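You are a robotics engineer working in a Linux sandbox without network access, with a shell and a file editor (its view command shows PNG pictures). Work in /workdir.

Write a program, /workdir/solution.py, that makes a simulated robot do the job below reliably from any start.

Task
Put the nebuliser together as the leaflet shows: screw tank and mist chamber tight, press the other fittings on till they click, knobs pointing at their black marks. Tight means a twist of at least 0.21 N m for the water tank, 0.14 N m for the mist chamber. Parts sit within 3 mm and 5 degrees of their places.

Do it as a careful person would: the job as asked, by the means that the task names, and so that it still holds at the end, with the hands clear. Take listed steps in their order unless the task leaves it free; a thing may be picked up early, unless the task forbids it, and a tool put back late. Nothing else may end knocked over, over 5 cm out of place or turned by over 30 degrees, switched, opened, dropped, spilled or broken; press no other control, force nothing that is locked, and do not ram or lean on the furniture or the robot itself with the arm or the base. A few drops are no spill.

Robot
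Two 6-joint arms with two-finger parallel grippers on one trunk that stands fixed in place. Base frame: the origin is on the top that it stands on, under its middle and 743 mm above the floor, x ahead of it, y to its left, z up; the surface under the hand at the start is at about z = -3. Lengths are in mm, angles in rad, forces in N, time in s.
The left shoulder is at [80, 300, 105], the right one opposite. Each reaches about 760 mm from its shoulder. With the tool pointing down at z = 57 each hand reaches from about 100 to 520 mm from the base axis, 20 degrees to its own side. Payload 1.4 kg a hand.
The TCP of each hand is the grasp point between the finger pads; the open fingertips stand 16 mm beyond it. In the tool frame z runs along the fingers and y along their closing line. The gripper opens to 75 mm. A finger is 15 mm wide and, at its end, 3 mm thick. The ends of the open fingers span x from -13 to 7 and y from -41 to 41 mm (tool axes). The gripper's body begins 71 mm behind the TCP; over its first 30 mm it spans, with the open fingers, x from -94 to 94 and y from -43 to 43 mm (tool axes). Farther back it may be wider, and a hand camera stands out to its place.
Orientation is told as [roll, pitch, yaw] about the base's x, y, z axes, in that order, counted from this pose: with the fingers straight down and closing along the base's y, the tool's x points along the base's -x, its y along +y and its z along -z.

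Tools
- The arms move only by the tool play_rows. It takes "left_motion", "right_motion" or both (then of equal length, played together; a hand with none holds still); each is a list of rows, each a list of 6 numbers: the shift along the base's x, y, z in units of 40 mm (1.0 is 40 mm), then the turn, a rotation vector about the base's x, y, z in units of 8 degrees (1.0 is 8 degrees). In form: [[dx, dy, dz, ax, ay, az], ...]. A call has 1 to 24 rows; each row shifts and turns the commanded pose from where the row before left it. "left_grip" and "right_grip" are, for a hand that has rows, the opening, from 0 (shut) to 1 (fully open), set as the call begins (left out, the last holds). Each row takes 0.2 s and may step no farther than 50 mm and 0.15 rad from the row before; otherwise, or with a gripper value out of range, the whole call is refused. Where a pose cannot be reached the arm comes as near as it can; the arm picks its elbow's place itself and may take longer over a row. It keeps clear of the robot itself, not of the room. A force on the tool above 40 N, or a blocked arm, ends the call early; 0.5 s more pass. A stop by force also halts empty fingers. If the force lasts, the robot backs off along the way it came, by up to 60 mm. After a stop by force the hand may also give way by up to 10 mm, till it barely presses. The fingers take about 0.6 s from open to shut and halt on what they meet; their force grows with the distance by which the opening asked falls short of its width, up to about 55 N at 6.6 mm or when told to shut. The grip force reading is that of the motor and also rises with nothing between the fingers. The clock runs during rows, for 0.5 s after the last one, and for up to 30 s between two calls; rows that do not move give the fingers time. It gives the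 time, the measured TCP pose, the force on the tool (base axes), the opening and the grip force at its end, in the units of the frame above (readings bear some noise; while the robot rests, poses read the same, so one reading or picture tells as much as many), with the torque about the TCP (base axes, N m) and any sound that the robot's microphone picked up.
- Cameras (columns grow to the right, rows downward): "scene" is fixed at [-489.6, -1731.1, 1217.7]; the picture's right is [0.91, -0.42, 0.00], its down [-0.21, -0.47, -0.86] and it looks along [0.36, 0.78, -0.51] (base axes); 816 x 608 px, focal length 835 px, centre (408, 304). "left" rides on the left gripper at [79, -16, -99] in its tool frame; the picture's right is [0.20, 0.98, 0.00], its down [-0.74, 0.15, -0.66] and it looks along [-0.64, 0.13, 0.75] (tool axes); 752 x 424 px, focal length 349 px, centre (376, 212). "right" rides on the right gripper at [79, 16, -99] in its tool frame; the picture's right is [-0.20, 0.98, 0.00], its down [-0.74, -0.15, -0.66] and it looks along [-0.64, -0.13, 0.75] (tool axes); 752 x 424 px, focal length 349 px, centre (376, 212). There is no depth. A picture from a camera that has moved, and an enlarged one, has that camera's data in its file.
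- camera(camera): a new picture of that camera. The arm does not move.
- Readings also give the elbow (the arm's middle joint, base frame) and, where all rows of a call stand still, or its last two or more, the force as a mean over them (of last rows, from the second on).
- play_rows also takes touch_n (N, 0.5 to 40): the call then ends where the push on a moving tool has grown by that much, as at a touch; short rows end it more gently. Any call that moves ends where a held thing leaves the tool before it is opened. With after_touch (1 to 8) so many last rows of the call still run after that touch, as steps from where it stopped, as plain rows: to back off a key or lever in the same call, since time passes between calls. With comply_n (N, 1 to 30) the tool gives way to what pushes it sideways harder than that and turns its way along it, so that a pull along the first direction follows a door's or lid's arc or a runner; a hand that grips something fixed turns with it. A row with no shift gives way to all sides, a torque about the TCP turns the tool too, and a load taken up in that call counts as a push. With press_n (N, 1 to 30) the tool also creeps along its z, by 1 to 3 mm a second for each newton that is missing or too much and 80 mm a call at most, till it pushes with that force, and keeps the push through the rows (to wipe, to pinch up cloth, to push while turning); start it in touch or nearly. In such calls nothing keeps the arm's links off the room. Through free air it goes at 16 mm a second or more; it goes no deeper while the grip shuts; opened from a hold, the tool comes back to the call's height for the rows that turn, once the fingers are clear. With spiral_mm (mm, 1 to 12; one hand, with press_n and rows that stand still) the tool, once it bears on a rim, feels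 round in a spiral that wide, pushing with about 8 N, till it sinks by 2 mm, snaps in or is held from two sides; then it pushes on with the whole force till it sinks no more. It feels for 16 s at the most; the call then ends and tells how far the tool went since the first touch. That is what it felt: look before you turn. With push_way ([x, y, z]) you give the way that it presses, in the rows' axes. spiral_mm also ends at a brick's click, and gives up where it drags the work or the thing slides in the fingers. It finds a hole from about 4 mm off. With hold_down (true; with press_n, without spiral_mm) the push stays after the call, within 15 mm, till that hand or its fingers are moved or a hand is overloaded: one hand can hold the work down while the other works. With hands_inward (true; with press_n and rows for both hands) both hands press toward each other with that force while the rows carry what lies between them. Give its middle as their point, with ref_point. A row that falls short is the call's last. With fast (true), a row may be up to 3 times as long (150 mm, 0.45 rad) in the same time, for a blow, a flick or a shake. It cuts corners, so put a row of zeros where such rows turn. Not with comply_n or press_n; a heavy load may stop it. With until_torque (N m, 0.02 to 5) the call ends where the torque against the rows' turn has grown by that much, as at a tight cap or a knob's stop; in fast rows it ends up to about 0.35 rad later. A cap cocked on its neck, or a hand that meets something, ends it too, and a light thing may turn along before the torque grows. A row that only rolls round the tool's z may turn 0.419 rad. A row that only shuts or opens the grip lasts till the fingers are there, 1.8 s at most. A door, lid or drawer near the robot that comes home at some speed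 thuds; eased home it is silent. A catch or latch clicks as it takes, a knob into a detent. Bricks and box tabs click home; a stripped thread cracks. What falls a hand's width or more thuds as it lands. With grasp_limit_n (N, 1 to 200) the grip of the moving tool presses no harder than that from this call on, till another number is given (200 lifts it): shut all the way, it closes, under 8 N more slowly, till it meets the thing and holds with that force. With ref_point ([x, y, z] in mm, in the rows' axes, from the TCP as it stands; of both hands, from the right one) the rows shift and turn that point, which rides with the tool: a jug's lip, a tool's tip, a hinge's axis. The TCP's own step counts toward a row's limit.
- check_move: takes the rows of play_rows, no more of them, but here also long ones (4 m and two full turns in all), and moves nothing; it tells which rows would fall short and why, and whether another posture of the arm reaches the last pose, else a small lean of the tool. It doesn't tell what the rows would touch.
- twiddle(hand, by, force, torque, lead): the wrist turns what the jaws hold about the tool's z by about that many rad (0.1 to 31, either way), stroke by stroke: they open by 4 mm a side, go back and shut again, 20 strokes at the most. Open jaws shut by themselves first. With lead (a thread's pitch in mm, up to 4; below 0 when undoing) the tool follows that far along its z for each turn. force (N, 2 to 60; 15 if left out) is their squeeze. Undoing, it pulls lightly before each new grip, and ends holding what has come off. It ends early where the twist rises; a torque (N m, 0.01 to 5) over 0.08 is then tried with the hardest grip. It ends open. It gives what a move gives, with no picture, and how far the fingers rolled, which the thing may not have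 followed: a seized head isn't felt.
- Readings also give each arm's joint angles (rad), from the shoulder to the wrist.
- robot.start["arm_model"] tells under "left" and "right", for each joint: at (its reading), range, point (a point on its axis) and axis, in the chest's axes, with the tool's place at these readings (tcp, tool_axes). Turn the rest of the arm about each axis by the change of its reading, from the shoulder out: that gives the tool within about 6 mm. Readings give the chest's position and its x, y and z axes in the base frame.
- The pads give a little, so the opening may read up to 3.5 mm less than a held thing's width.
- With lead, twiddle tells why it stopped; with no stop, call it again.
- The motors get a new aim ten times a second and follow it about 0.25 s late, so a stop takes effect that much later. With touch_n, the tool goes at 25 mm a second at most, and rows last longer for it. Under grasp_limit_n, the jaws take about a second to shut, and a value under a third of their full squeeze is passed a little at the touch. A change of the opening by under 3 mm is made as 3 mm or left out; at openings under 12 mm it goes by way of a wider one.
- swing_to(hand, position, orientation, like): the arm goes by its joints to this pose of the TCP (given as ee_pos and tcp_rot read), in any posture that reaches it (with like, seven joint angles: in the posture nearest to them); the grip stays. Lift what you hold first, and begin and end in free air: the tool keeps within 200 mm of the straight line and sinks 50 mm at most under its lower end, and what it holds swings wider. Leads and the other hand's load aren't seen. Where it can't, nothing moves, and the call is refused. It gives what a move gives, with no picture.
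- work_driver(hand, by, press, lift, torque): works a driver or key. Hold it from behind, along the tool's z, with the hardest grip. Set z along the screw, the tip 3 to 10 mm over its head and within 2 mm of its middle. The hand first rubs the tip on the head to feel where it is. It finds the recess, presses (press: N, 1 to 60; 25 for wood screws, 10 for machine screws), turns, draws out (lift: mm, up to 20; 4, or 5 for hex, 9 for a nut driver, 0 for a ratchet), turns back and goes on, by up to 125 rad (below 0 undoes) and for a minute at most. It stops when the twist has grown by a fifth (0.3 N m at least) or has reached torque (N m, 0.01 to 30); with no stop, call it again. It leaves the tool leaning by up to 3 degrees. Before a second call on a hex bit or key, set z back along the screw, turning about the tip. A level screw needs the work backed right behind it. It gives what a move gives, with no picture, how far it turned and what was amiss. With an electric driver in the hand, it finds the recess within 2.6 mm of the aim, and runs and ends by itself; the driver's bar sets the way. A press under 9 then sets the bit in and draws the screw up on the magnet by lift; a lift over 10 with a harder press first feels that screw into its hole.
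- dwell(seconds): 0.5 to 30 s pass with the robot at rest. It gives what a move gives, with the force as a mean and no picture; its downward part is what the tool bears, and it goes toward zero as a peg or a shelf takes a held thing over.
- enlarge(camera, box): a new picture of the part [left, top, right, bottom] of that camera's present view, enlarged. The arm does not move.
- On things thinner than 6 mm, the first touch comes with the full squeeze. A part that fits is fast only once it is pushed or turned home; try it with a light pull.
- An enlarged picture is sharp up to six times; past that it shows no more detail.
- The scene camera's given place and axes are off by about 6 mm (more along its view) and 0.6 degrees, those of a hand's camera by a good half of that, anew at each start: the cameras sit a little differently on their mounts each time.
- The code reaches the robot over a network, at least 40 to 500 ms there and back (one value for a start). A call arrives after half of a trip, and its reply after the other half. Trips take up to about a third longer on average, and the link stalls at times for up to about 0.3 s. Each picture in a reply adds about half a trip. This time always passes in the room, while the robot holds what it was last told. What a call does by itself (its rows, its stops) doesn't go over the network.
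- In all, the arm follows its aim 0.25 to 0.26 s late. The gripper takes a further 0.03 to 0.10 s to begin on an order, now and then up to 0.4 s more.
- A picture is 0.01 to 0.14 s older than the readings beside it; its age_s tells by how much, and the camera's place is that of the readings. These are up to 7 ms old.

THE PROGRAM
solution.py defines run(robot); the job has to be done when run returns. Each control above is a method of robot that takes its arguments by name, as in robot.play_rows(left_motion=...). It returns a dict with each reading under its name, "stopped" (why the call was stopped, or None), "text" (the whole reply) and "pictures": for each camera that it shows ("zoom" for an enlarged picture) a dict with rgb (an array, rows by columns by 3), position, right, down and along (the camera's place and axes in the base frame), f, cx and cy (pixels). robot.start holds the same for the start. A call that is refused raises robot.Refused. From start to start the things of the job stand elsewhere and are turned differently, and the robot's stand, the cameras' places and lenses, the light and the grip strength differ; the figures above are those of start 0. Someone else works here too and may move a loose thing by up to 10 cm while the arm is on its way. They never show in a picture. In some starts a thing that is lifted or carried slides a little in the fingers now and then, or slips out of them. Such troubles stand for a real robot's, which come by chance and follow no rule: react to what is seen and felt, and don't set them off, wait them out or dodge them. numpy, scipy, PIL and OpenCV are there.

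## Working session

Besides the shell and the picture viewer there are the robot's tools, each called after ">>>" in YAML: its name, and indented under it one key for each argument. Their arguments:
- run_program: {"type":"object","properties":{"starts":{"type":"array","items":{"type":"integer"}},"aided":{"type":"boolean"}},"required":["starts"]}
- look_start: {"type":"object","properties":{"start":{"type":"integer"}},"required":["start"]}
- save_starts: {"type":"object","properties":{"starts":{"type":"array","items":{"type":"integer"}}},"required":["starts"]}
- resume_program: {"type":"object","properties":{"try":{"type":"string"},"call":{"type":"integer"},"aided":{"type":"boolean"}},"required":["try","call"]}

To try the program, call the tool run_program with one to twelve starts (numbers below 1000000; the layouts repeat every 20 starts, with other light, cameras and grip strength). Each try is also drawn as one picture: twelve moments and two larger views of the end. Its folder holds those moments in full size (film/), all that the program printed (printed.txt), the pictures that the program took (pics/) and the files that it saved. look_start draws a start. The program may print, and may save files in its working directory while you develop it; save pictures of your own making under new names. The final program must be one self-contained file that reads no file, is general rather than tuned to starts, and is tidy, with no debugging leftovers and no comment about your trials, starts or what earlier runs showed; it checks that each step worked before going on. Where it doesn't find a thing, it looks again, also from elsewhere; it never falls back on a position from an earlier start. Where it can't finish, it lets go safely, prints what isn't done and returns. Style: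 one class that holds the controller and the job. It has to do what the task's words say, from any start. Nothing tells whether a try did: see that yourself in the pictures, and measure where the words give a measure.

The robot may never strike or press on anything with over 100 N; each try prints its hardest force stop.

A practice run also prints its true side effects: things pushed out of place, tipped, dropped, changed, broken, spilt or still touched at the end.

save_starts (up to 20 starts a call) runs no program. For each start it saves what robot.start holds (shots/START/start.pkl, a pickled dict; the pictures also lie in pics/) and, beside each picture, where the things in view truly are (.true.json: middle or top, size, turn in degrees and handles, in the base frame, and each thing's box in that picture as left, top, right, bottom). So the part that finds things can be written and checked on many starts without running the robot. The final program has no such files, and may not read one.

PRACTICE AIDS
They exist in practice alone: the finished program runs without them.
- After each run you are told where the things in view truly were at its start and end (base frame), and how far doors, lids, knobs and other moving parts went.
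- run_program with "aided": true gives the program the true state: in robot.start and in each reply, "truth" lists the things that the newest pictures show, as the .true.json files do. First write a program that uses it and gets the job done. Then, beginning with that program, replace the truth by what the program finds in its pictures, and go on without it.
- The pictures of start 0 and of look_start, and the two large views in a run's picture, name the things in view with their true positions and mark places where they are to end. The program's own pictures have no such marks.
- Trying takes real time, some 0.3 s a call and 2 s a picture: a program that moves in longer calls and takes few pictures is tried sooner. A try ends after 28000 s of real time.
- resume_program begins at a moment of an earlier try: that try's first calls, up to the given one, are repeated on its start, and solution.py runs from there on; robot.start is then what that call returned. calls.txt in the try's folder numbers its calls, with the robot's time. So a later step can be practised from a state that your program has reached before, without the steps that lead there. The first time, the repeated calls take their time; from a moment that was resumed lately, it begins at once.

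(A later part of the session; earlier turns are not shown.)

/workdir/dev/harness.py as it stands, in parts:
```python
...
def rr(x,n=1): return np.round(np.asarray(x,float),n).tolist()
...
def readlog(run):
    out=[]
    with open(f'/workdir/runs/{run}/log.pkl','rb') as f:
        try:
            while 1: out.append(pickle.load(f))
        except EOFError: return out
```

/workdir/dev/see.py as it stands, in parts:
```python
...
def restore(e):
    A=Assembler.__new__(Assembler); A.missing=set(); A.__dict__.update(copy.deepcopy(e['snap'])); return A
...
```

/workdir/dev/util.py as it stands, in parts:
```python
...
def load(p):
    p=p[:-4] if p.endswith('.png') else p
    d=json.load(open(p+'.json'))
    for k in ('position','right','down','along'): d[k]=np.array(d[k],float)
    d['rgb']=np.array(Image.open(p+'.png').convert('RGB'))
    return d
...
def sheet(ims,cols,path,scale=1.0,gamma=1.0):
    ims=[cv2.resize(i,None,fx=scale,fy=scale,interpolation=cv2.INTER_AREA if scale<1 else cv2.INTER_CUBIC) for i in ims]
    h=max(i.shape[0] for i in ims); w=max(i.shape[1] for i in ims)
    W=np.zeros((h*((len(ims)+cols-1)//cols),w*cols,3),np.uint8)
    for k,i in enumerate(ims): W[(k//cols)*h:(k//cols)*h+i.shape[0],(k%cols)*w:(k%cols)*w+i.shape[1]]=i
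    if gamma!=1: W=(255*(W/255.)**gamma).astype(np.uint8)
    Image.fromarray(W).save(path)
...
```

>>> run_program:
  starts: [50,51,52,53,54,55,56,57,58,59]
  aided: true

```text
start 50: the program ran to its end; ended at 94 s after 41 calls; force stops 0; side effects: none; picture: runs/033_start50/film.png
truly, at the start (base frame, mm): nebuliser unit middle [263.0, 63.0, 25.0], turned 34.0 degrees; dose cup middle [225.0, 268.0, 14.0], turned -88.0 degrees; mist baffle middle [285.0, 332.0, 22.0], turned -88.0 degrees; air filter middle [241.0, -225.0, 9.0], turned -88.0 degrees; water tank middle [344.0, 390.0, 16.0], turned -88.0 degrees; mist chamber middle [221.0, 391.0, 27.0], turned -88.0 degrees; pleated tube middle [348.0, 272.0, 17.0], turned -88.0 degrees; mouthpiece middle [362.0, -154.0, 11.0], turned -88.0 degrees; battery pack middle [375.0, -277.0, 20.0], turned -68.0 degrees; timer knob middle [231.0, -297.0, 3.0], turned -63.0 degrees; mist knob middle [303.0, -293.0, 3.0], turned -123.0 degrees; chamber tray middle [285.0, 327.0, -2.0], turned -88.0 degrees; controls tray middle [303.0, -223.0, -3.0], turned -88.0 degrees; nebuliser leaflet middle [534.0, 69.0, 123.0], turned -89.0 degrees
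truly, at the end (base frame, mm): nebuliser unit middle [263.0, 63.0, 25.0], turned 34.0 degrees; dose cup middle [225.0, 268.0, 14.0], turned -88.0 degrees; mist baffle middle [285.0, 332.0, 22.0], turned -88.0 degrees; air filter middle [241.0, -225.0, 9.0], turned -88.0 degrees; water tank middle [344.0, 390.0, 16.0], turned -88.0 degrees; mist chamber middle [221.0, 391.0, 27.0], turned -88.0 degrees; pleated tube middle [348.0, 272.0, 17.0], turned -88.0 degrees; mouthpiece middle [362.0, -154.0, 11.0], turned -88.0 degrees; filter cover middle [249.0, -153.0, 11.0], turned -88.0 degrees; battery pack middle [375.0, -277.0, 20.0], turned -68.0 degrees; timer knob middle [231.0, -297.0, 3.0], turned -63.0 degrees; mist knob middle [303.0, -293.0, 3.0], turned -123.0 degrees; chamber tray middle [285.0, 327.0, -2.0], turned -88.0 degrees; controls tray middle [303.0, -223.0, -3.0], turned -88.0 degrees; nebuliser leaflet middle [534.0, 69.0, 123.0], turned -89.0 degrees

start 51: the program ran to its end; ended at 113 s after 48 calls; force stops 0; side effects: none; picture: runs/033_start51/film.png
truly, at the start (base frame, mm): nebuliser unit middle [351.0, 107.0, 24.0], turned 68.0 degrees; dose cup middle [352.0, 365.0, 13.0], turned -101.0 degrees; mist baffle middle [419.0, 410.0, 21.0], turned -101.0 degrees; air filter middle [217.0, -161.0, 8.0], turned -100.0 degrees; water tank middle [485.0, 451.0, 15.0], turned -101.0 degrees; mist chamber middle [374.0, 477.0, 25.0], turned -101.0 degrees; pleated tube middle [465.0, 343.0, 16.0], turned -101.0 degrees; mouthpiece middle [350.0, -117.0, 10.0], turned -100.0 degrees; filter cover middle [239.0, -92.0, 10.0], turned -100.0 degrees; battery pack middle [336.0, -241.0, 19.0], turned -80.0 degrees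; mist knob middle [263.0, -241.0, 3.0], turned -135.0 degrees; chamber tray middle [418.0, 406.0, -1.0], turned -101.0 degrees; controls tray middle [277.0, -172.0, -3.0], turned -100.0 degrees; nebuliser leaflet middle [579.0, 37.0, 124.0], turned -104.0 degrees
truly, at the end (base frame, mm): nebuliser unit middle [351.0, 107.0, 24.0], turned 68.0 degrees; dose cup middle [352.0, 365.0, 13.0], turned -101.0 degrees; mist baffle middle [419.0, 410.0, 21.0], turned -101.0 degrees; air filter middle [217.0, -161.0, 8.0], turned -100.0 degrees; water tank middle [485.0, 451.0, 15.0], turned -101.0 degrees; mist chamber middle [374.0, 477.0, 25.0], turned -101.0 degrees; pleated tube middle [465.0, 343.0, 16.0], turned -101.0 degrees; mouthpiece middle [350.0, -117.0, 10.0], turned -100.0 degrees; filter cover middle [239.0, -92.0, 10.0], turned -100.0 degrees; battery pack middle [336.0, -241.0, 19.0], turned -80.0 degrees; timer knob middle [192.0, -230.0, 3.0], turned -75.0 degrees; mist knob middle [263.0, -241.0, 3.0], turned -135.0 degrees; controls tray middle [277.0, -172.0, -3.0], turned -100.0 degrees; chamber tray middle [418.0, 406.0, -1.0], turned -101.0 degrees

start 52: the program ran to its end; ended at 110 s after 47 calls; force stops 0; side effects: none; picture: runs/033_start52/film.png
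truly, at the start (base frame, mm): nebuliser unit middle [307.0, 53.0, 29.0], turned -20.0 degrees; dose cup middle [320.0, 289.0, 17.0], turned -99.0 degrees; mist baffle middle [392.0, 342.0, 26.0], turned -99.0 degrees; air filter middle [249.0, -198.0, 12.0], turned -99.0 degrees; water tank middle [464.0, 389.0, 19.0], turned -99.0 degrees; mist chamber middle [340.0, 414.0, 31.0], turned -99.0 degrees; pleated tube middle [445.0, 270.0, 21.0], turned -99.0 degrees; mouthpiece middle [372.0, -154.0, 14.0], turned -99.0 degrees; filter cover middle [269.0, -132.0, 14.0], turned -99.0 degrees; battery pack middle [362.0, -269.0, 23.0], turned -79.0 degrees; timer knob middle [227.0, -263.0, 7.0], turned -74.0 degrees; mist knob middle [294.0, -271.0, 7.0], turned -134.0 degrees; chamber tray middle [392.0, 337.0, 2.0], turned -99.0 degrees; controls tray middle [306.0, -207.0, 0.0], turned -99.0 degrees; nebuliser leaflet middle [592.0, 41.0, 126.0], turned -97.0 degrees
truly, at the end (base frame, mm): nebuliser unit middle [307.0, 53.0, 29.0], turned -20.0 degrees; dose cup middle [320.0, 289.0, 17.0], turned -99.0 degrees; mist baffle middle [392.0, 342.0, 26.0], turned -99.0 degrees; air filter middle [249.0, -198.0, 12.0], turned -99.0 degrees; water tank middle [464.0, 389.0, 19.0], turned -99.0 degrees; mist chamber middle [340.0, 414.0, 31.0], turned -99.0 degrees; pleated tube middle [445.0, 270.0, 21.0], turned -99.0 degrees; mouthpiece middle [372.0, -154.0, 14.0], turned -99.0 degrees; filter cover middle [269.0, -132.0, 14.0], turned -99.0 degrees; battery pack middle [362.0, -269.0, 23.0], turned -79.0 degrees; timer knob middle [227.0, -263.0, 7.0], turned -74.0 degrees; mist knob middle [294.0, -271.0, 7.0], turned -134.0 degrees; controls tray middle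 [306.0, -207.0, 0.0], turned -99.0 degrees; chamber tray middle [392.0, 337.0, 2.0], turned -99.0 degrees

start 53: the program ran to its end; ended at 114 s after 51 calls; force stops 0; side effects: none; picture: runs/033_start53/film.png
truly, at the start (base frame, mm): nebuliser unit middle [330.0, 126.0, 27.0], turned 45.0 degrees; dose cup middle [327.0, 365.0, 17.0], turned -112.0 degrees; mist baffle middle [401.0, 396.0, 25.0], turned -112.0 degrees; air filter middle [234.0, -158.0, 12.0], turned -102.0 degrees; water tank middle [472.0, 422.0, 19.0], turned -112.0 degrees; mist chamber middle [370.0, 469.0, 29.0], turned -112.0 degrees; pleated tube middle [431.0, 322.0, 20.0], turned -112.0 degrees; mouthpiece middle [357.0, -120.0, 15.0], turned -102.0 degrees; filter cover middle [256.0, -95.0, 14.0], turned -102.0 degrees; battery pack middle [342.0, -233.0, 23.0], turned -82.0 degrees; timer knob middle [209.0, -221.0, 8.0], turned -77.0 degrees; mist knob middle [275.0, -232.0, 8.0], turned -137.0 degrees; chamber tray middle [399.0, 391.0, 3.0], turned -112.0 degrees; controls tray middle [289.0, -169.0, 2.0], turned -102.0 degrees; nebuliser leaflet middle [581.0, 56.0, 128.0], turned -101.0 degrees
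truly, at the end (base frame, mm): nebuliser unit middle [330.0, 126.0, 27.0], turned 45.0 degrees; dose cup middle [327.0, 365.0, 17.0], turned -112.0 degrees; mist baffle middle [401.0, 396.0, 25.0], turned -112.0 degrees; air filter middle [234.0, -158.0, 12.0], turned -102.0 degrees; water tank middle [472.0, 422.0, 19.0], turned -112.0 degrees; mist chamber middle [370.0, 469.0, 29.0], turned -112.0 degrees; pleated tube middle [431.0, 322.0, 20.0], turned -112.0 degrees; mouthpiece middle [357.0, -120.0, 15.0], turned -102.0 degrees; filter cover middle [256.0, -95.0, 14.0], turned -102.0 degrees; battery pack middle [342.0, -233.0, 23.0], turned -82.0 degrees; timer knob middle [209.0, -221.0, 8.0], turned -77.0 degrees; mist knob middle [275.0, -232.0, 8.0], turned -137.0 degrees; controls tray middle [289.0, -169.0, 2.0], turned -102.0 degrees; chamber tray middle [399.0, 391.0, 3.0], turned -112.0 degrees

start 54: the program ran to its end; ended at 242 s after 91 calls; force stops 0; side effects: none; picture: runs/033_start54/film.png
truly, at the start (base frame, mm): nebuliser unit middle [271.0, 37.0, 30.0], turned 172.0 degrees; dose cup middle [206.0, 258.0, 19.0], turned -79.0 degrees; mist baffle middle [252.0, 328.0, 27.0], turned -79.0 degrees; air filter middle [294.0, -262.0, 14.0], turned -80.0 degrees; water tank middle [299.0, 393.0, 21.0], turned -79.0 degrees; mist chamber middle [182.0, 374.0, 32.0], turned -79.0 degrees; pleated tube middle [321.0, 282.0, 22.0], turned -79.0 degrees; mouthpiece middle [408.0, -172.0, 16.0], turned -80.0 degrees; filter cover middle [292.0, -187.0, 16.0], turned -80.0 degrees; battery pack middle [439.0, -297.0, 25.0], turned -60.0 degrees; timer knob middle [294.0, -338.0, 9.0], turned -55.0 degrees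; mist knob middle [368.0, -323.0, 9.0], turned -115.0 degrees; controls tray middle [357.0, -251.0, 3.0], turned -80.0 degrees; chamber tray middle [253.0, 323.0, 4.0], turned -79.0 degrees; nebuliser leaflet middle [546.0, 61.0, 129.0], turned -80.0 degrees
truly, at the end (base frame, mm): nebuliser unit middle [190.0, 73.0, 30.0], turned 173.0 degrees; dose cup middle [206.0, 258.0, 19.0], turned -79.0 degrees; mist baffle middle [252.0, 328.0, 27.0], turned -79.0 degrees; air filter middle [294.0, -262.0, 14.0], turned -80.0 degrees; water tank middle [299.0, 393.0, 21.0], turned -79.0 degrees; mist chamber middle [182.0, 374.0, 32.0], turned -79.0 degrees; pleated tube middle [321.0, 282.0, 22.0], turned -79.0 degrees; mouthpiece middle [408.0, -172.0, 16.0], turned -80.0 degrees; filter cover middle [292.0, -187.0, 16.0], turned -80.0 degrees; battery pack middle [439.0, -297.0, 25.0], turned -60.0 degrees; timer knob middle [294.0, -338.0, 9.0], turned -55.0 degrees; mist knob middle [368.0, -323.0, 9.0], turned -115.0 degrees; chamber tray middle [253.0, 323.0, 4.0], turned -79.0 degrees; controls tray middle [357.0, -251.0, 3.0], turned -80.0 degrees; nebuliser leaflet middle [546.0, 61.0, 129.0], turned -80.0 degrees

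start 55: the program ran to its end; ended at 121 s after 48 calls; force stops 0; side effects: none; picture: runs/033_start55/film.png
truly, at the start (base frame, mm): nebuliser unit middle [298.0, 93.0, 26.0], turned 161.0 degrees; dose cup middle [345.0, 335.0, 15.0], turned -96.0 degrees; mist baffle middle [407.0, 384.0, 23.0], turned -96.0 degrees; air filter middle [216.0, -176.0, 11.0], turned -103.0 degrees; water tank middle [468.0, 429.0, 17.0], turned -96.0 degrees; mist chamber middle [358.0, 446.0, 27.0], turned -96.0 degrees; pleated tube middle [456.0, 323.0, 19.0], turned -96.0 degrees; mouthpiece middle [350.0, -138.0, 13.0], turned -103.0 degrees; filter cover middle [242.0, -109.0, 13.0], turned -103.0 degrees; battery pack middle [332.0, -260.0, 21.0], turned -83.0 degrees; timer knob middle [188.0, -244.0, 6.0], turned -78.0 degrees; mist knob middle [259.0, -257.0, 6.0], turned -138.0 degrees; chamber tray middle [406.0, 380.0, 1.0], turned -96.0 degrees; controls tray middle [276.0, -190.0, 0.0], turned -103.0 degrees; nebuliser leaflet middle [571.0, 25.0, 127.0], turned -103.0 degrees
truly, at the end (base frame, mm): nebuliser unit middle [298.0, 93.0, 26.0], turned 161.0 degrees; dose cup middle [345.0, 335.0, 15.0], turned -96.0 degrees; mist baffle middle [407.0, 384.0, 23.0], turned -96.0 degrees; air filter middle [216.0, -176.0, 11.0], turned -103.0 degrees; water tank middle [468.0, 429.0, 17.0], turned -96.0 degrees; mist chamber middle [358.0, 446.0, 27.0], turned -96.0 degrees; pleated tube middle [456.0, 323.0, 19.0], turned -96.0 degrees; mouthpiece middle [350.0, -138.0, 13.0], turned -103.0 degrees; filter cover middle [242.0, -109.0, 13.0], turned -103.0 degrees; battery pack middle [332.0, -260.0, 21.0], turned -83.0 degrees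; timer knob middle [188.0, -244.0, 6.0], turned -78.0 degrees; mist knob middle [259.0, -257.0, 6.0], turned -138.0 degrees; controls tray middle [276.0, -190.0, 0.0], turned -103.0 degrees; chamber tray middle [406.0, 380.0, 1.0], turned -96.0 degrees; nebuliser leaflet middle [571.0, 25.0, 127.0], turned -103.0 degrees

start 56: the program ran to its end; ended at 181 s after 74 calls; force stops 0; side effects: none; picture: runs/033_start56/film.png
truly, at the start (base frame, mm): nebuliser unit middle [317.0, 2.0, 28.0], turned 169.0 degrees; dose cup middle [305.0, 222.0, 18.0], turned -99.0 degrees; mist baffle middle [371.0, 269.0, 25.0], turned -99.0 degrees; air filter middle [236.0, -286.0, 13.0], turned -96.0 degrees; water tank middle [437.0, 312.0, 20.0], turned -99.0 degrees; mist chamber middle [324.0, 336.0, 30.0], turned -99.0 degrees; pleated tube middle [419.0, 203.0, 21.0], turned -99.0 degrees; mouthpiece middle [366.0, -233.0, 15.0], turned -96.0 degrees; filter cover middle [255.0, -216.0, 15.0], turned -96.0 degrees; battery pack middle [361.0, -357.0, 24.0], turned -76.0 degrees; timer knob middle [216.0, -356.0, 8.0], turned -71.0 degrees; mist knob middle [288.0, -362.0, 8.0], turned -131.0 degrees; chamber tray middle [370.0, 265.0, 3.0], turned -99.0 degrees; controls tray middle [298.0, -293.0, 2.0], turned -96.0 degrees; nebuliser leaflet middle [575.0, -20.0, 128.0], turned -98.0 degrees
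truly, at the end (base frame, mm): nebuliser unit middle [358.0, 46.0, 28.0], turned 167.0 degrees; dose cup middle [305.0, 222.0, 18.0], turned -99.0 degrees; mist baffle middle [371.0, 269.0, 25.0], turned -99.0 degrees; air filter middle [236.0, -286.0, 13.0], turned -96.0 degrees; water tank middle [437.0, 312.0, 20.0], turned -99.0 degrees; mist chamber middle [324.0, 336.0, 30.0], turned -99.0 degrees; pleated tube middle [419.0, 203.0, 21.0], turned -99.0 degrees; mouthpiece middle [366.0, -233.0, 15.0], turned -96.0 degrees; filter cover middle [255.0, -216.0, 15.0], turned -96.0 degrees; battery pack middle [361.0, -357.0, 24.0], turned -76.0 degrees; timer knob middle [216.0, -356.0, 8.0], turned -71.0 degrees; mist knob middle [288.0, -362.0, 8.0], turned -131.0 degrees; controls tray middle [298.0, -293.0, 2.0], turned -96.0 degrees; chamber tray middle [370.0, 265.0, 3.0], turned -99.0 degrees; nebuliser leaflet middle [575.0, -20.0, 128.0], turned -98.0 degrees

start 57: the program ran to its end; ended at 242 s after 95 calls; force stops 0; side effects: none; picture: runs/033_start57/film.png
truly, at the start (base frame, mm): nebuliser unit middle [257.0, 3.0, 31.0], turned -167.0 degrees; dose cup middle [234.0, 207.0, 21.0], turned -78.0 degrees; mist baffle middle [277.0, 275.0, 28.0], turned -78.0 degrees; air filter middle [354.0, -285.0, 16.0], turned -73.0 degrees; water tank middle [321.0, 338.0, 23.0], turned -78.0 degrees; mist chamber middle [209.0, 319.0, 33.0], turned -78.0 degrees; pleated tube middle [345.0, 232.0, 24.0], turned -78.0 degrees; mouthpiece middle [446.0, -190.0, 18.0], turned -73.0 degrees; filter cover middle [343.0, -217.0, 18.0], turned -73.0 degrees; battery pack middle [488.0, -299.0, 26.0], turned -53.0 degrees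; timer knob middle [363.0, -353.0, 11.0], turned -48.0 degrees; mist knob middle [427.0, -331.0, 11.0], turned -108.0 degrees; controls tray middle [410.0, -267.0, 5.0], turned -73.0 degrees; chamber tray middle [278.0, 271.0, 6.0], turned -78.0 degrees; nebuliser leaflet middle [542.0, 141.0, 131.0], turned -77.0 degrees
truly, at the end (base frame, mm): nebuliser unit middle [188.0, 2.0, 31.0], turned -169.0 degrees; dose cup middle [234.0, 207.0, 21.0], turned -78.0 degrees; mist baffle middle [277.0, 275.0, 28.0], turned -78.0 degrees; air filter middle [354.0, -285.0, 16.0], turned -73.0 degrees; water tank middle [321.0, 338.0, 23.0], turned -78.0 degrees; mist chamber middle [209.0, 319.0, 33.0], turned -78.0 degrees; pleated tube middle [345.0, 232.0, 24.0], turned -78.0 degrees; mouthpiece middle [446.0, -190.0, 18.0], turned -73.0 degrees; filter cover middle [343.0, -217.0, 18.0], turned -73.0 degrees; battery pack middle [488.0, -299.0, 26.0], turned -53.0 degrees; timer knob middle [363.0, -353.0, 11.0], turned -48.0 degrees; mist knob middle [427.0, -331.0, 11.0], turned -108.0 degrees; chamber tray middle [278.0, 271.0, 6.0], turned -78.0 degrees; controls tray middle [410.0, -267.0, 5.0], turned -73.0 degrees; nebuliser leaflet middle [542.0, 141.0, 131.0], turned -77.0 degrees

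start 58: the program ran to its end; ended at 202 s after 76 calls; force stops 0; side effects: none; picture: runs/033_start58/film.png
truly, at the start (base frame, mm): nebuliser unit middle [261.0, -18.0, 26.0], turned 38.0 degrees; dose cup middle [218.0, 240.0, 16.0], turned -76.0 degrees; mist baffle middle [260.0, 309.0, 23.0], turned -76.0 degrees; air filter middle [318.0, -264.0, 11.0], turned -78.0 degrees; water tank middle [303.0, 373.0, 17.0], turned -76.0 degrees; mist chamber middle [192.0, 351.0, 28.0], turned -76.0 degrees; pleated tube middle [329.0, 267.0, 19.0], turned -76.0 degrees; mouthpiece middle [420.0, -178.0, 13.0], turned -78.0 degrees; filter cover middle [314.0, -195.0, 13.0], turned -78.0 degrees; battery pack middle [452.0, -292.0, 21.0], turned -58.0 degrees; timer knob middle [321.0, -334.0, 6.0], turned -53.0 degrees; mist knob middle [387.0, -318.0, 6.0], turned -113.0 degrees; controls tray middle [376.0, -252.0, 0.0], turned -78.0 degrees; chamber tray middle [261.0, 304.0, 1.0], turned -76.0 degrees; nebuliser leaflet middle [548.0, 97.0, 126.0], turned -76.0 degrees
truly, at the end (base frame, mm): nebuliser unit middle [261.0, -18.0, 26.0], turned 38.0 degrees; dose cup middle [218.0, 240.0, 16.0], turned -76.0 degrees; mist baffle middle [260.0, 309.0, 23.0], turned -76.0 degrees; air filter middle [318.0, -264.0, 11.0], turned -78.0 degrees; water tank middle [303.0, 373.0, 17.0], turned -76.0 degrees; mist chamber middle [192.0, 351.0, 28.0], turned -76.0 degrees; pleated tube middle [329.0, 267.0, 19.0], turned -76.0 degrees; mouthpiece middle [420.0, -178.0, 13.0], turned -78.0 degrees; filter cover middle [314.0, -195.0, 13.0], turned -78.0 degrees; battery pack middle [452.0, -292.0, 21.0], turned -58.0 degrees;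 timer knob middle [321.0, -334.0, 6.0], turned -53.0 degrees; mist knob middle [387.0, -318.0, 6.0], turned -113.0 degrees; chamber tray middle [261.0, 304.0, 1.0], turned -76.0 degrees; controls tray middle [376.0, -252.0, 0.0], turned -78.0 degrees; nebuliser leaflet middle [548.0, 97.0, 126.0], turned -76.0 degrees

start 59: the program ran to its end; ended at 155 s after 55 calls; force stops 0; side effects: none; picture: runs/033_start59/film.png
truly, at the start (base frame, mm): nebuliser unit middle [277.0, -107.0, 24.0], turned 49.0 degrees; dose cup middle [214.0, 127.0, 14.0], turned -78.0 degrees; mist baffle middle [260.0, 197.0, 21.0], turned -78.0 degrees; air filter middle [326.0, -384.0, 9.0], turned -77.0 degrees; water tank middle [307.0, 262.0, 16.0], turned -78.0 degrees; mist chamber middle [190.0, 243.0, 26.0], turned -78.0 degrees; pleated tube middle [329.0, 151.0, 17.0], turned -78.0 degrees; mouthpiece middle [428.0, -295.0, 11.0], turned -77.0 degrees; filter cover middle [321.0, -314.0, 11.0], turned -77.0 degrees; battery pack middle [463.0, -409.0, 20.0], turned -57.0 degrees; timer knob middle [330.0, -455.0, 4.0], turned -52.0 degrees; mist knob middle [398.0, -437.0, 4.0], turned -112.0 degrees; controls tray middle [385.0, -371.0, -2.0], turned -77.0 degrees; chamber tray middle [261.0, 192.0, -1.0], turned -78.0 degrees; nebuliser leaflet middle [557.0, -50.0, 124.0], turned -77.0 degrees
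truly, at the end (base frame, mm): nebuliser unit middle [277.0, -107.0, 24.0], turned 49.0 degrees; dose cup middle [214.0, 127.0, 14.0], turned -78.0 degrees; mist baffle middle [260.0, 197.0, 21.0], turned -78.0 degrees; air filter middle [326.0, -384.0, 9.0], turned -77.0 degrees; water tank middle [307.0, 262.0, 16.0], turned -78.0 degrees; pleated tube middle [329.0, 151.0, 17.0], turned -78.0 degrees; mouthpiece middle [428.0, -295.0, 11.0], turned -77.0 degrees; filter cover middle [321.0, -314.0, 11.0], turned -77.0 degrees; battery pack middle [463.0, -409.0, 20.0], turned -57.0 degrees; timer knob middle [330.0, -455.0, 4.0], turned -52.0 degrees; mist knob middle [398.0, -437.0, 4.0], turned -112.0 degrees; controls tray middle [385.0, -371.0, -2.0], turned -77.0 degrees; chamber tray middle [261.0, 192.0, -1.0], turned -78.0 degrees
```

```bash
cd /workdir; for s in 50 51 52 53 54 55 56 57 58 59; do echo "$s: $(grep -v -e '^   fit' -e '^  found' -e '^  err' -e '^==' runs/033_start$s/printed.txt | cut -c1-100 | tr -s ' ' | tr '\n' ';')"; done; sed 's/, / /g; s/^ *//' runs/033_start58/printed.txt | sed "s/fit //; s/\[//; s/\]//; s/'//g; s/left/L/; s/right/R/" | cut -c1-60 | tr -s ' '| tr '\n' ';'
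```

```text
50: size 1.0339640169089679 1.0260869565217392;real 142.6067624092102 cpu 34.364148952 ;
51: size 0.9609366432637366 0.9521739130434783;real 157.45127272605896 cpu 31.630209317 ;
52: FALSE battery pack #25 [-107.0, 190.0, -0.0] 162.8;size 1.0590780770061166 1.0521739130434782;real 160.27408456802368 cpu 32.941873492 ;
53: size 0.9450470012766875 0.9391304347826087;real 169.20836210250854 cpu 35.279069808 ;
54: size 0.9860999816610222 0.9826086956521739;real 280.72890067100525 cpu 72.912917132 ;
55: size 0.9333751732844363 0.9260869565217391;real 158.498548746109 cpu 31.915283102 ;
56: size 0.9697429411977435 0.9608695652173913;real 232.625479221344 cpu 59.030316465 ;
57: FALSE pleated tube #47 [-20.0, -11.0, -1.0] 0.0;FALSE mist baffle #53 [-15.0, -13.0, -1.0] 0.0;FALSE water tank #59 [-17.0, -16.0, -1.0] 0.0;FALSE mist chamber #95 [-16.0, -15.0, -1.0] 0.0;size 0.9501292228006847 0.9478260869565217;real 268.81716775894165 cpu 58.446260455 ;
58: size 0.9512906140577415 0.9478260869565217;real 273.1425313949585 cpu 62.552800254 ;
59:  #13 None ['the left forearm leant on something, up to 21 N']; #14 None ['the left forearm leant on something, up to 19 N']; #16 None ['the left forearm leant on something, up to 17 N']; #18 None ['the left forearm leant on something, up to 17 N']; #20 None ['the left forearm leant on something, up to 18 N']; #21 None ['the left forearm leant on something, up to 16 N']; #29 None ['the left forearm leant on something, up to 15 N']; #30 None ['the left forearm leant on something, up to 17 N']; #37 None ['the left forearm leant on something, up to 17 N'];size 0.987748222236914 0.9826086956521739;real 243.86699771881104 cpu 69.332885709 ;
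#4 L unit q 0.73 s 1.4;found unit #4 -2.0 -1.0 4.0 -2.5;#6 L f f q 0.66 s 2.0;#6 L unit q 0.75 s 1.5;#8 L f f q 0.61 s 6.9;#8 L unit q 0.72 s 0.8;#10 L f f q 0.61 s 0.5;#10 L unit q 0.72 s 1.3;#14 R f f q 0.66 s 1.6;#14 R unit q 0.79 s 1.6;#16 R f f q 0.69 s 6.3;#16 R unit q 0.76 s 1.2;#18 R f f q 0.67 s 0.5;#18 R unit q 0.74 s 1.5;#21 L f f q 0.56 s 0.7;#21 L unit q 0.76 s 1.2;#23 L air filter q 0.56 s 0.3;#24 L air filter q 0.61 s 0.6;#24 L air filter q 0.61 s 0.3;found air filter #24 5.0 -10.0 -1.0 0.0;#23 L battery pack q 0.67 s 0.6;#25 L battery pack q 0.70 s 2.0;#25 L battery pack q 0.71 s 1.7;#23 L battery pack q 0.65 s 0.6;#26 L battery pack q 0.73 s 1.9;#26 L battery pack q 0.73 s 1.9;#23 L battery pack q 0.39 s 0.6;#23 L battery pack q 0.44 s 1.0;#23 L battery pack q 0.39 s 0.4;#23 L filter cover q 0.29 s 0.6;#23 L filter cover q 0.45 s 0.2;#27 L filter cover q 0.76 s 0.7;#27 L filter cover q 0.76 s 0.3;found filter cover #27 4.0 -9.0 -1.0 0.0;#23 L pleated tube q 0.48 s 0.6;#28 L pleated tube q 0.57 s 1.3;#28 L pleated tube q 0.57 s 0.8;found pleated tube #28 4.0 -2.0 0.0 0.0;#23 L mouthpiece q 0.29 s 0.6;#23 L mouthpiece q 0.31 s 2.1;#23 L mouthpiece q 0.32 s 0.6;#23 L mouthpiece q 0.27 s 2.9;#23 L mouthpiece q 0.31 s 1.5;#31 R dose cup q 0.58 s 0.4;#32 R dose cup q 0.72 s 1.2;#32 R dose cup q 0.72 s 1.1;found dose cup #32 2.0 -1.0 -1.0 0.0;#31 R mist baffle q 0.68 s 1.0;#33 R mist baffle q 0.76 s 0.8;#33 R mist baffle q 0.76 s 0.5;found mist baffle #33 6.0 -2.0 -0.0 0.0;#31 R mist chamber q 0.31 s 0.8;#31 R battery pack q 0.39 s 1.2;#31 R battery pack q 0.41 s 0.9;#34 R battery pack q 0.35 s 3.2;#34 R battery pack q 0.36 s 2.7;#31 R battery pack q 0.38 s 1.2;#31 R battery pack q 0.33 s 0.6;#31 R battery pack q 0.32 s 0.8;#31 R mouthpiece q 0.67 s 0.7;#35 R mouthpiece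 q 0.75 s 2.0;#35 R mouthpiece q 0.77 s 0.6;found mouthpiece #35 7.0 -7.0 -1.0 -1.3;#37 L water tank q 0.73 s 1.6;#38 L water tank q 0.73 s 1.2;#38 L water tank q 0.73 s 0.9;found water tank #38 5.0 -1.0 0.0 0.0;#37 L mist chamber q 0.73 s 0.3;#37 L mist chamber q 0.26 s 0.6;#37 L battery pack q 0.28 s 0.8;#37 L battery pack q 0.21 s 2.2;#37 L battery pack q 0.32 s 0.5;#37 L battery pack q 0.23 s 0.8;#37 L battery pack q 0.29 s 1.5;#40 R mist chamber q 0.37 s 2.0;#40 R mist chamber q 0.31 s 1.8;#40 R battery pack q 0.42 s 0.7;#41 R battery pack q 0.21 s 2.5;#41 R battery pack q 0.26 s 3.7;#40 R battery pack q 0.39 s 1.1;#40 R battery pack q 0.40 s 1.2;#42 R battery pack q 0.37 s 4.3;#42 R battery pack q 0.42 s 4.1;#40 R battery pack q 0.37 s 2.9;#40 R battery pack q 0.34 s 0.7;#40 R timer knob q 0.57 s 0.3;#43 R timer knob q 0.62 s 1.3;#43 R timer knob q 0.62 s 1.2;#43 R timer knob q 0.76 s 0.7;#43 R timer knob q 0.76 s 0.6;found timer knob #43 -3.0 -13.0 -1.0 -2.1;#40 R mist knob q 0.39 s 0.3;#45 L battery pack q 0.31 s 0.3;#47 R mist chamber q 0.28 s 1.2;#47 R mist chamber q 0.22 s 0.9;#47 R battery pack q 0.72 s 0.9;#48 R battery pack q 0.65 s 0.9;#48 R battery pack q 0.65 s 0.4;#48 R battery pack q 0.65 s 0.1;#48 R battery pack q 0.65 s 0.1;found battery pack #48 1.0 -12.0 -1.0 -1.2;#47 R mist knob q 0.53 s 0.3;#49 R mist knob q 0.58 s 0.8;#49 R mist knob q 0.58 s 0.7;#49 R mist knob q 0.73 s 0.5;#49 R mist knob q 0.73 s 0.4;found mist knob #49 10.0 -7.0 -1.0 -0.5;#57 R mist chamber q 0.35 s 0.9;#59 L mist chamber q 0.21 s 1.0;#62 R mist chamber q 0.29 s 1.9;#62 R mist chamber q 0.28 s 0.5;#64 L mist chamber q 0.75 s 0.8;#69 L mist chamber q 0.26 s 1.1;#69 L mist chamber q 0.35 s 1.2;#73 R mist chamber q 0.28 s 1.6;#73 R mist chamber q 0.26 s 1.5;#73 R mist chamber q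 0.28 s 1.5;#75 L mist chamber q 0.67 s 0.6;#76 L mist chamber q 0.73 s 0.6;#76 L mist chamber q 0.73 s 0.5;found mist chamber #76 4.0 -1.0 -0.0 0.0;== surveyed @76 t=201.1;size 0.9512906140577415 0.9478260869565217;err water tank -2.3 0.9 1.1 0.2 0;err dose cup -1.0 1.6 -0.8 0.1 0;err mist baffle -1.7 -0.5 0.7 0.1 0;err mist chamber -2.4 -0.4 0.7 0.1 0;err air filter 1.6 -0.5 0.3 0.1 0;err battery pack 0.9 1.9 0.4 0.1 0 -0.1;err filter cover 1.3 0.1 0.0 0.1 0;err timer knob -1.2 1.0 0.2 0.2 0 -1.2;err mist knob 1.1 1.2 -0.2 0.1 0 0.6;err pleated tube -0.9 2.1 0.7 0.1 0;err mouthpiece 1.9 -0.4 0.3 0.1 0 -0.4;real 273.1425313949585 cpu 62.552800254 ;
```

```bash
cd /workdir/dev && export OMP_NUM_THREADS=1 OPENBLAS_NUM_THREADS=1; python - <<'E'
from see import *
L=readlog('033_start59'); A=restore([e for e in L if e['kind']=='pic'][0])
for e in L:
    if e['kind']=='play' and e['n']<40: print(e['n'],e['hand'],rr(e['m1'],2),e['reading'][e['hand']+'_ee_pos'],e['reading'][e['hand']+'_elbow'],rr((e['commands'][-1]-e['m1'])*1000,0))
E
K=0.7 python see.py 33.52 25 33.58 6 8 10; ls ../runs/033_start59/film
```

```text
3 left [0.86, 0.0, 1.59, 1.45, 1.57, 0.05] [220.0, 113.5, 179.7] [72.9, 285.1, 369.0] [12.0, -6.0, 3.0, 9.0, 12.0, 13.0]
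5 right [-0.9, -0.28, 1.78, 1.24, 1.6, 0.0] [207.3, -489.8, 198.9] [26.0, -257.9, 359.0] [-11.0, -8.0, 7.0, -6.0, -14.0, -11.0]
6 left [1.12, 0.28, 1.39, 1.19, 1.6, 0.02] [223.0, -30.4, 152.2] [100.1, 215.9, 359.1] [2.0, 8.0, -8.0, -11.0, 4.0, -6.0]
8 left [1.14, 0.58, 0.98, 1.4, 1.69, 0.5] [231.6, -75.6, 143.6] [127.9, 150.9, 326.0] [2.0, 18.0, -17.0, 14.0, 9.0, 9.0]
10 left [0.94, 0.22, 1.64, 0.87, 1.3, -0.61] [276.7, -28.3, 114.5] [106.1, 237.0, 363.1] [-6.0, -18.0, 12.0, -11.0, -11.0, -14.0]
13 left [-0.82, -0.29, 1.83, 1.23, 1.52, -0.05] [223.4, 464.8, 185.6] [21.0, 258.9, 358.1] [-97.0, -3.0, 9.0, -12.0, 96.0, 33.0]
14 right [0.78, -0.38, 2.02, 1.19, 1.57, 0.05] [202.4, -156.3, 150.6] [4.0, -354.9, 349.9] [2.0, -5.0, 6.0, -3.0, 4.0, 4.0]
16 right [0.59, -0.05, 1.84, 1.3, 1.39, -0.84] [262.4, -165.2, 130.2] [65.1, -296.7, 369.0] [-5.0, 6.0, -7.0, 6.0, -9.0, -12.0]
18 right [0.97, -0.19, 2.1, 1.01, 1.96, 0.96] [225.7, -112.0, 96.4] [43.1, -324.1, 364.1] [10.0, -10.0, 9.0, -5.0, 9.0, 10.0]
20 right [-0.89, -0.29, 1.84, 1.26, 1.55, 0.02] [206.4, -471.7, 181.3] [25.1, -258.0, 358.1] [-6.0, 4.0, -27.0, 16.0, -12.0, -7.0]
22 left [1.11, 0.32, 1.34, 1.17, 1.6, 0.0] [236.9, -41.6, 151.8] [105.7, 208.1, 356.1] [4.0, 7.0, -0.0, -7.0, 10.0, 6.0]
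24 left [0.88, -0.01, 1.65, 1.41, 1.6, 0.04] [217.1, 114.3, 168.5] [71.0, 286.9, 369.0] [-6.0, -14.0, 10.0, 9.0, -10.0, 5.0]
29 left [-0.83, -0.33, 1.85, 1.23, 1.6, -0.04] [208.3, 472.5, 187.1] [17.1, 252.0, 354.9] [-75.0, -9.0, 12.0, -22.0, 12.0, -8.0]
30 right [0.84, 0.03, 1.62, 1.46, 1.52, 0.04] [212.9, -115.2, 167.7] [79.1, -279.0, 369.0] [3.0, 3.0, -6.0, 7.0, 7.0, 3.0]
37 left [0.09, -0.22, 1.93, 1.45, 1.58, 0.05] [225.3, 284.3, 149.5] [22.0, 303.2, 363.1] [1.0, -11.0, 14.0, 9.0, 6.0, 7.0]
39 right [0.05, -0.15, 1.89, 1.47, 1.54, 0.31] [232.6, -272.7, 147.8] [40.0, -301.1, 366.0] [-6.0, -10.0, 3.0, 15.0, -0.0, 3.0]
25 battery pack [0.52, 2.41]; 6 ('left', 'finger+') [0.66, 2.04]; 6 unit [0.75, 1.46]; 8 ('left', 'finger+') [0.61, 6.92]; 8 unit [0.72, 0.75]; 10 ('left', 'finger+') [0.61, 0.53]; 10 unit [0.72, 1.26]; drawn
00_0s.png
01_22s.png
02_28s.png
03_42s.png
04_57s.png
05_73s.png
06_78s.png
07_94s.png
08_111s.png
09_130s.png
10_143s.png
11_155s.png
```

View /workdir/pics/a.png

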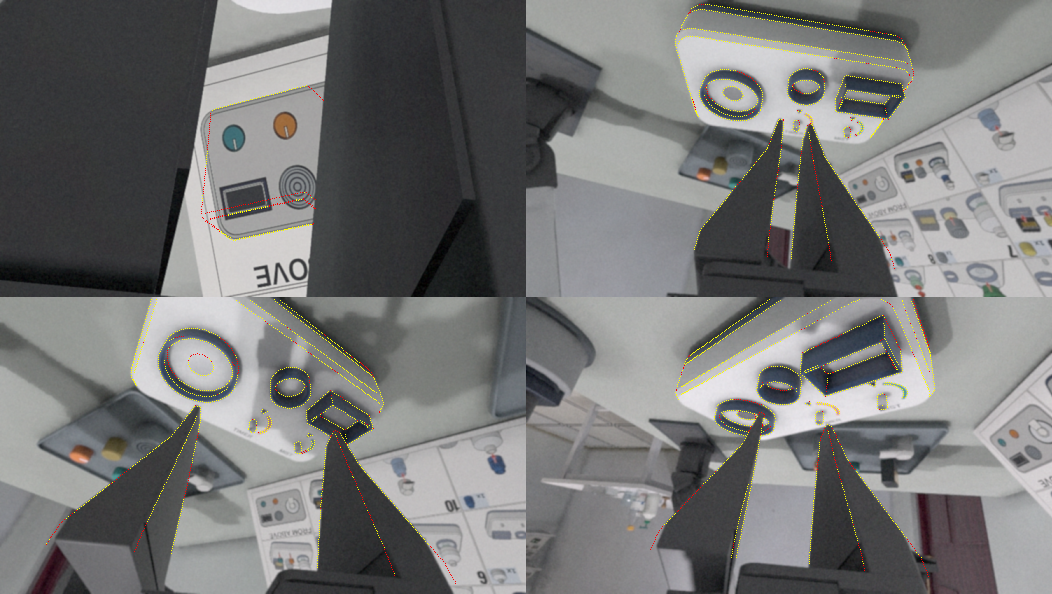

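View /workdir/runs/033_start59/film.png

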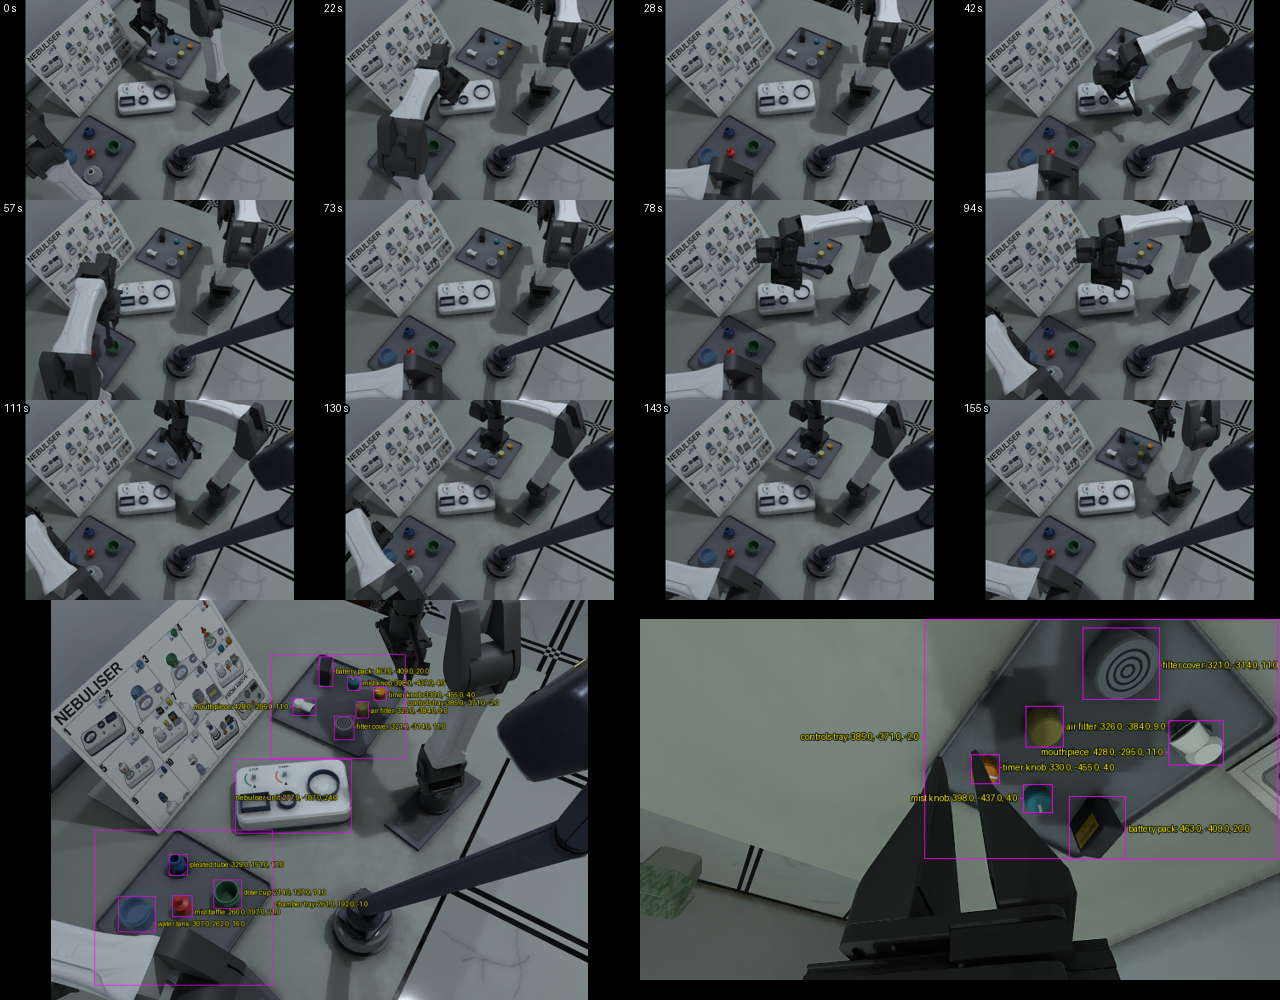

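```bash
cd /workdir/dev && python - <<'E'
from see import *
for n in range(20):
    P=load(f'/workdir/shots/{n}/pics/000_scene.png'); print(n,rr(P['position'],0),end='; ')
sheet([load(f'/workdir/shots/{n}/pics/000_scene.png')['rgb'] for n in (0,1,2,3,4,5,6,7,8,9,10,19)],4,'../pics/a.png',0.55,0.7)
E
```

```text
0 [-490.0, -1731.0, 1218.0]; 1 [-239.0, 590.0, 1194.0]; 2 [-135.0, -267.0, 890.0]; 3 [-311.0, -531.0, 1086.0]; 4 [-218.0, -963.0, 1397.0]; 5 [-455.0, 493.0, 1191.0]; 6 [-314.0, -873.0, 1450.0]; 7 [-158.0, -330.0, 896.0]; 8 [-313.0, -1050.0, 1223.0]; 9 [-274.0, -409.0, 709.0]; 10 [-920.0, -1423.0, 1216.0]; 11 [-125.0, -209.0, 917.0]; 12 [-458.0, -853.0, 1295.0]; 13 [-78.0, -281.0, 906.0]; 14 [-205.0, 316.0, 911.0]; 15 [-456.0, -601.0, 900.0]; 16 [-498.0, -758.0, 1419.0]; 17 [-544.0, -1201.0, 993.0]; 18 [-258.0, -925.0, 1424.0]; 19 [-73.0, -420.0, 1329.0]; 
```

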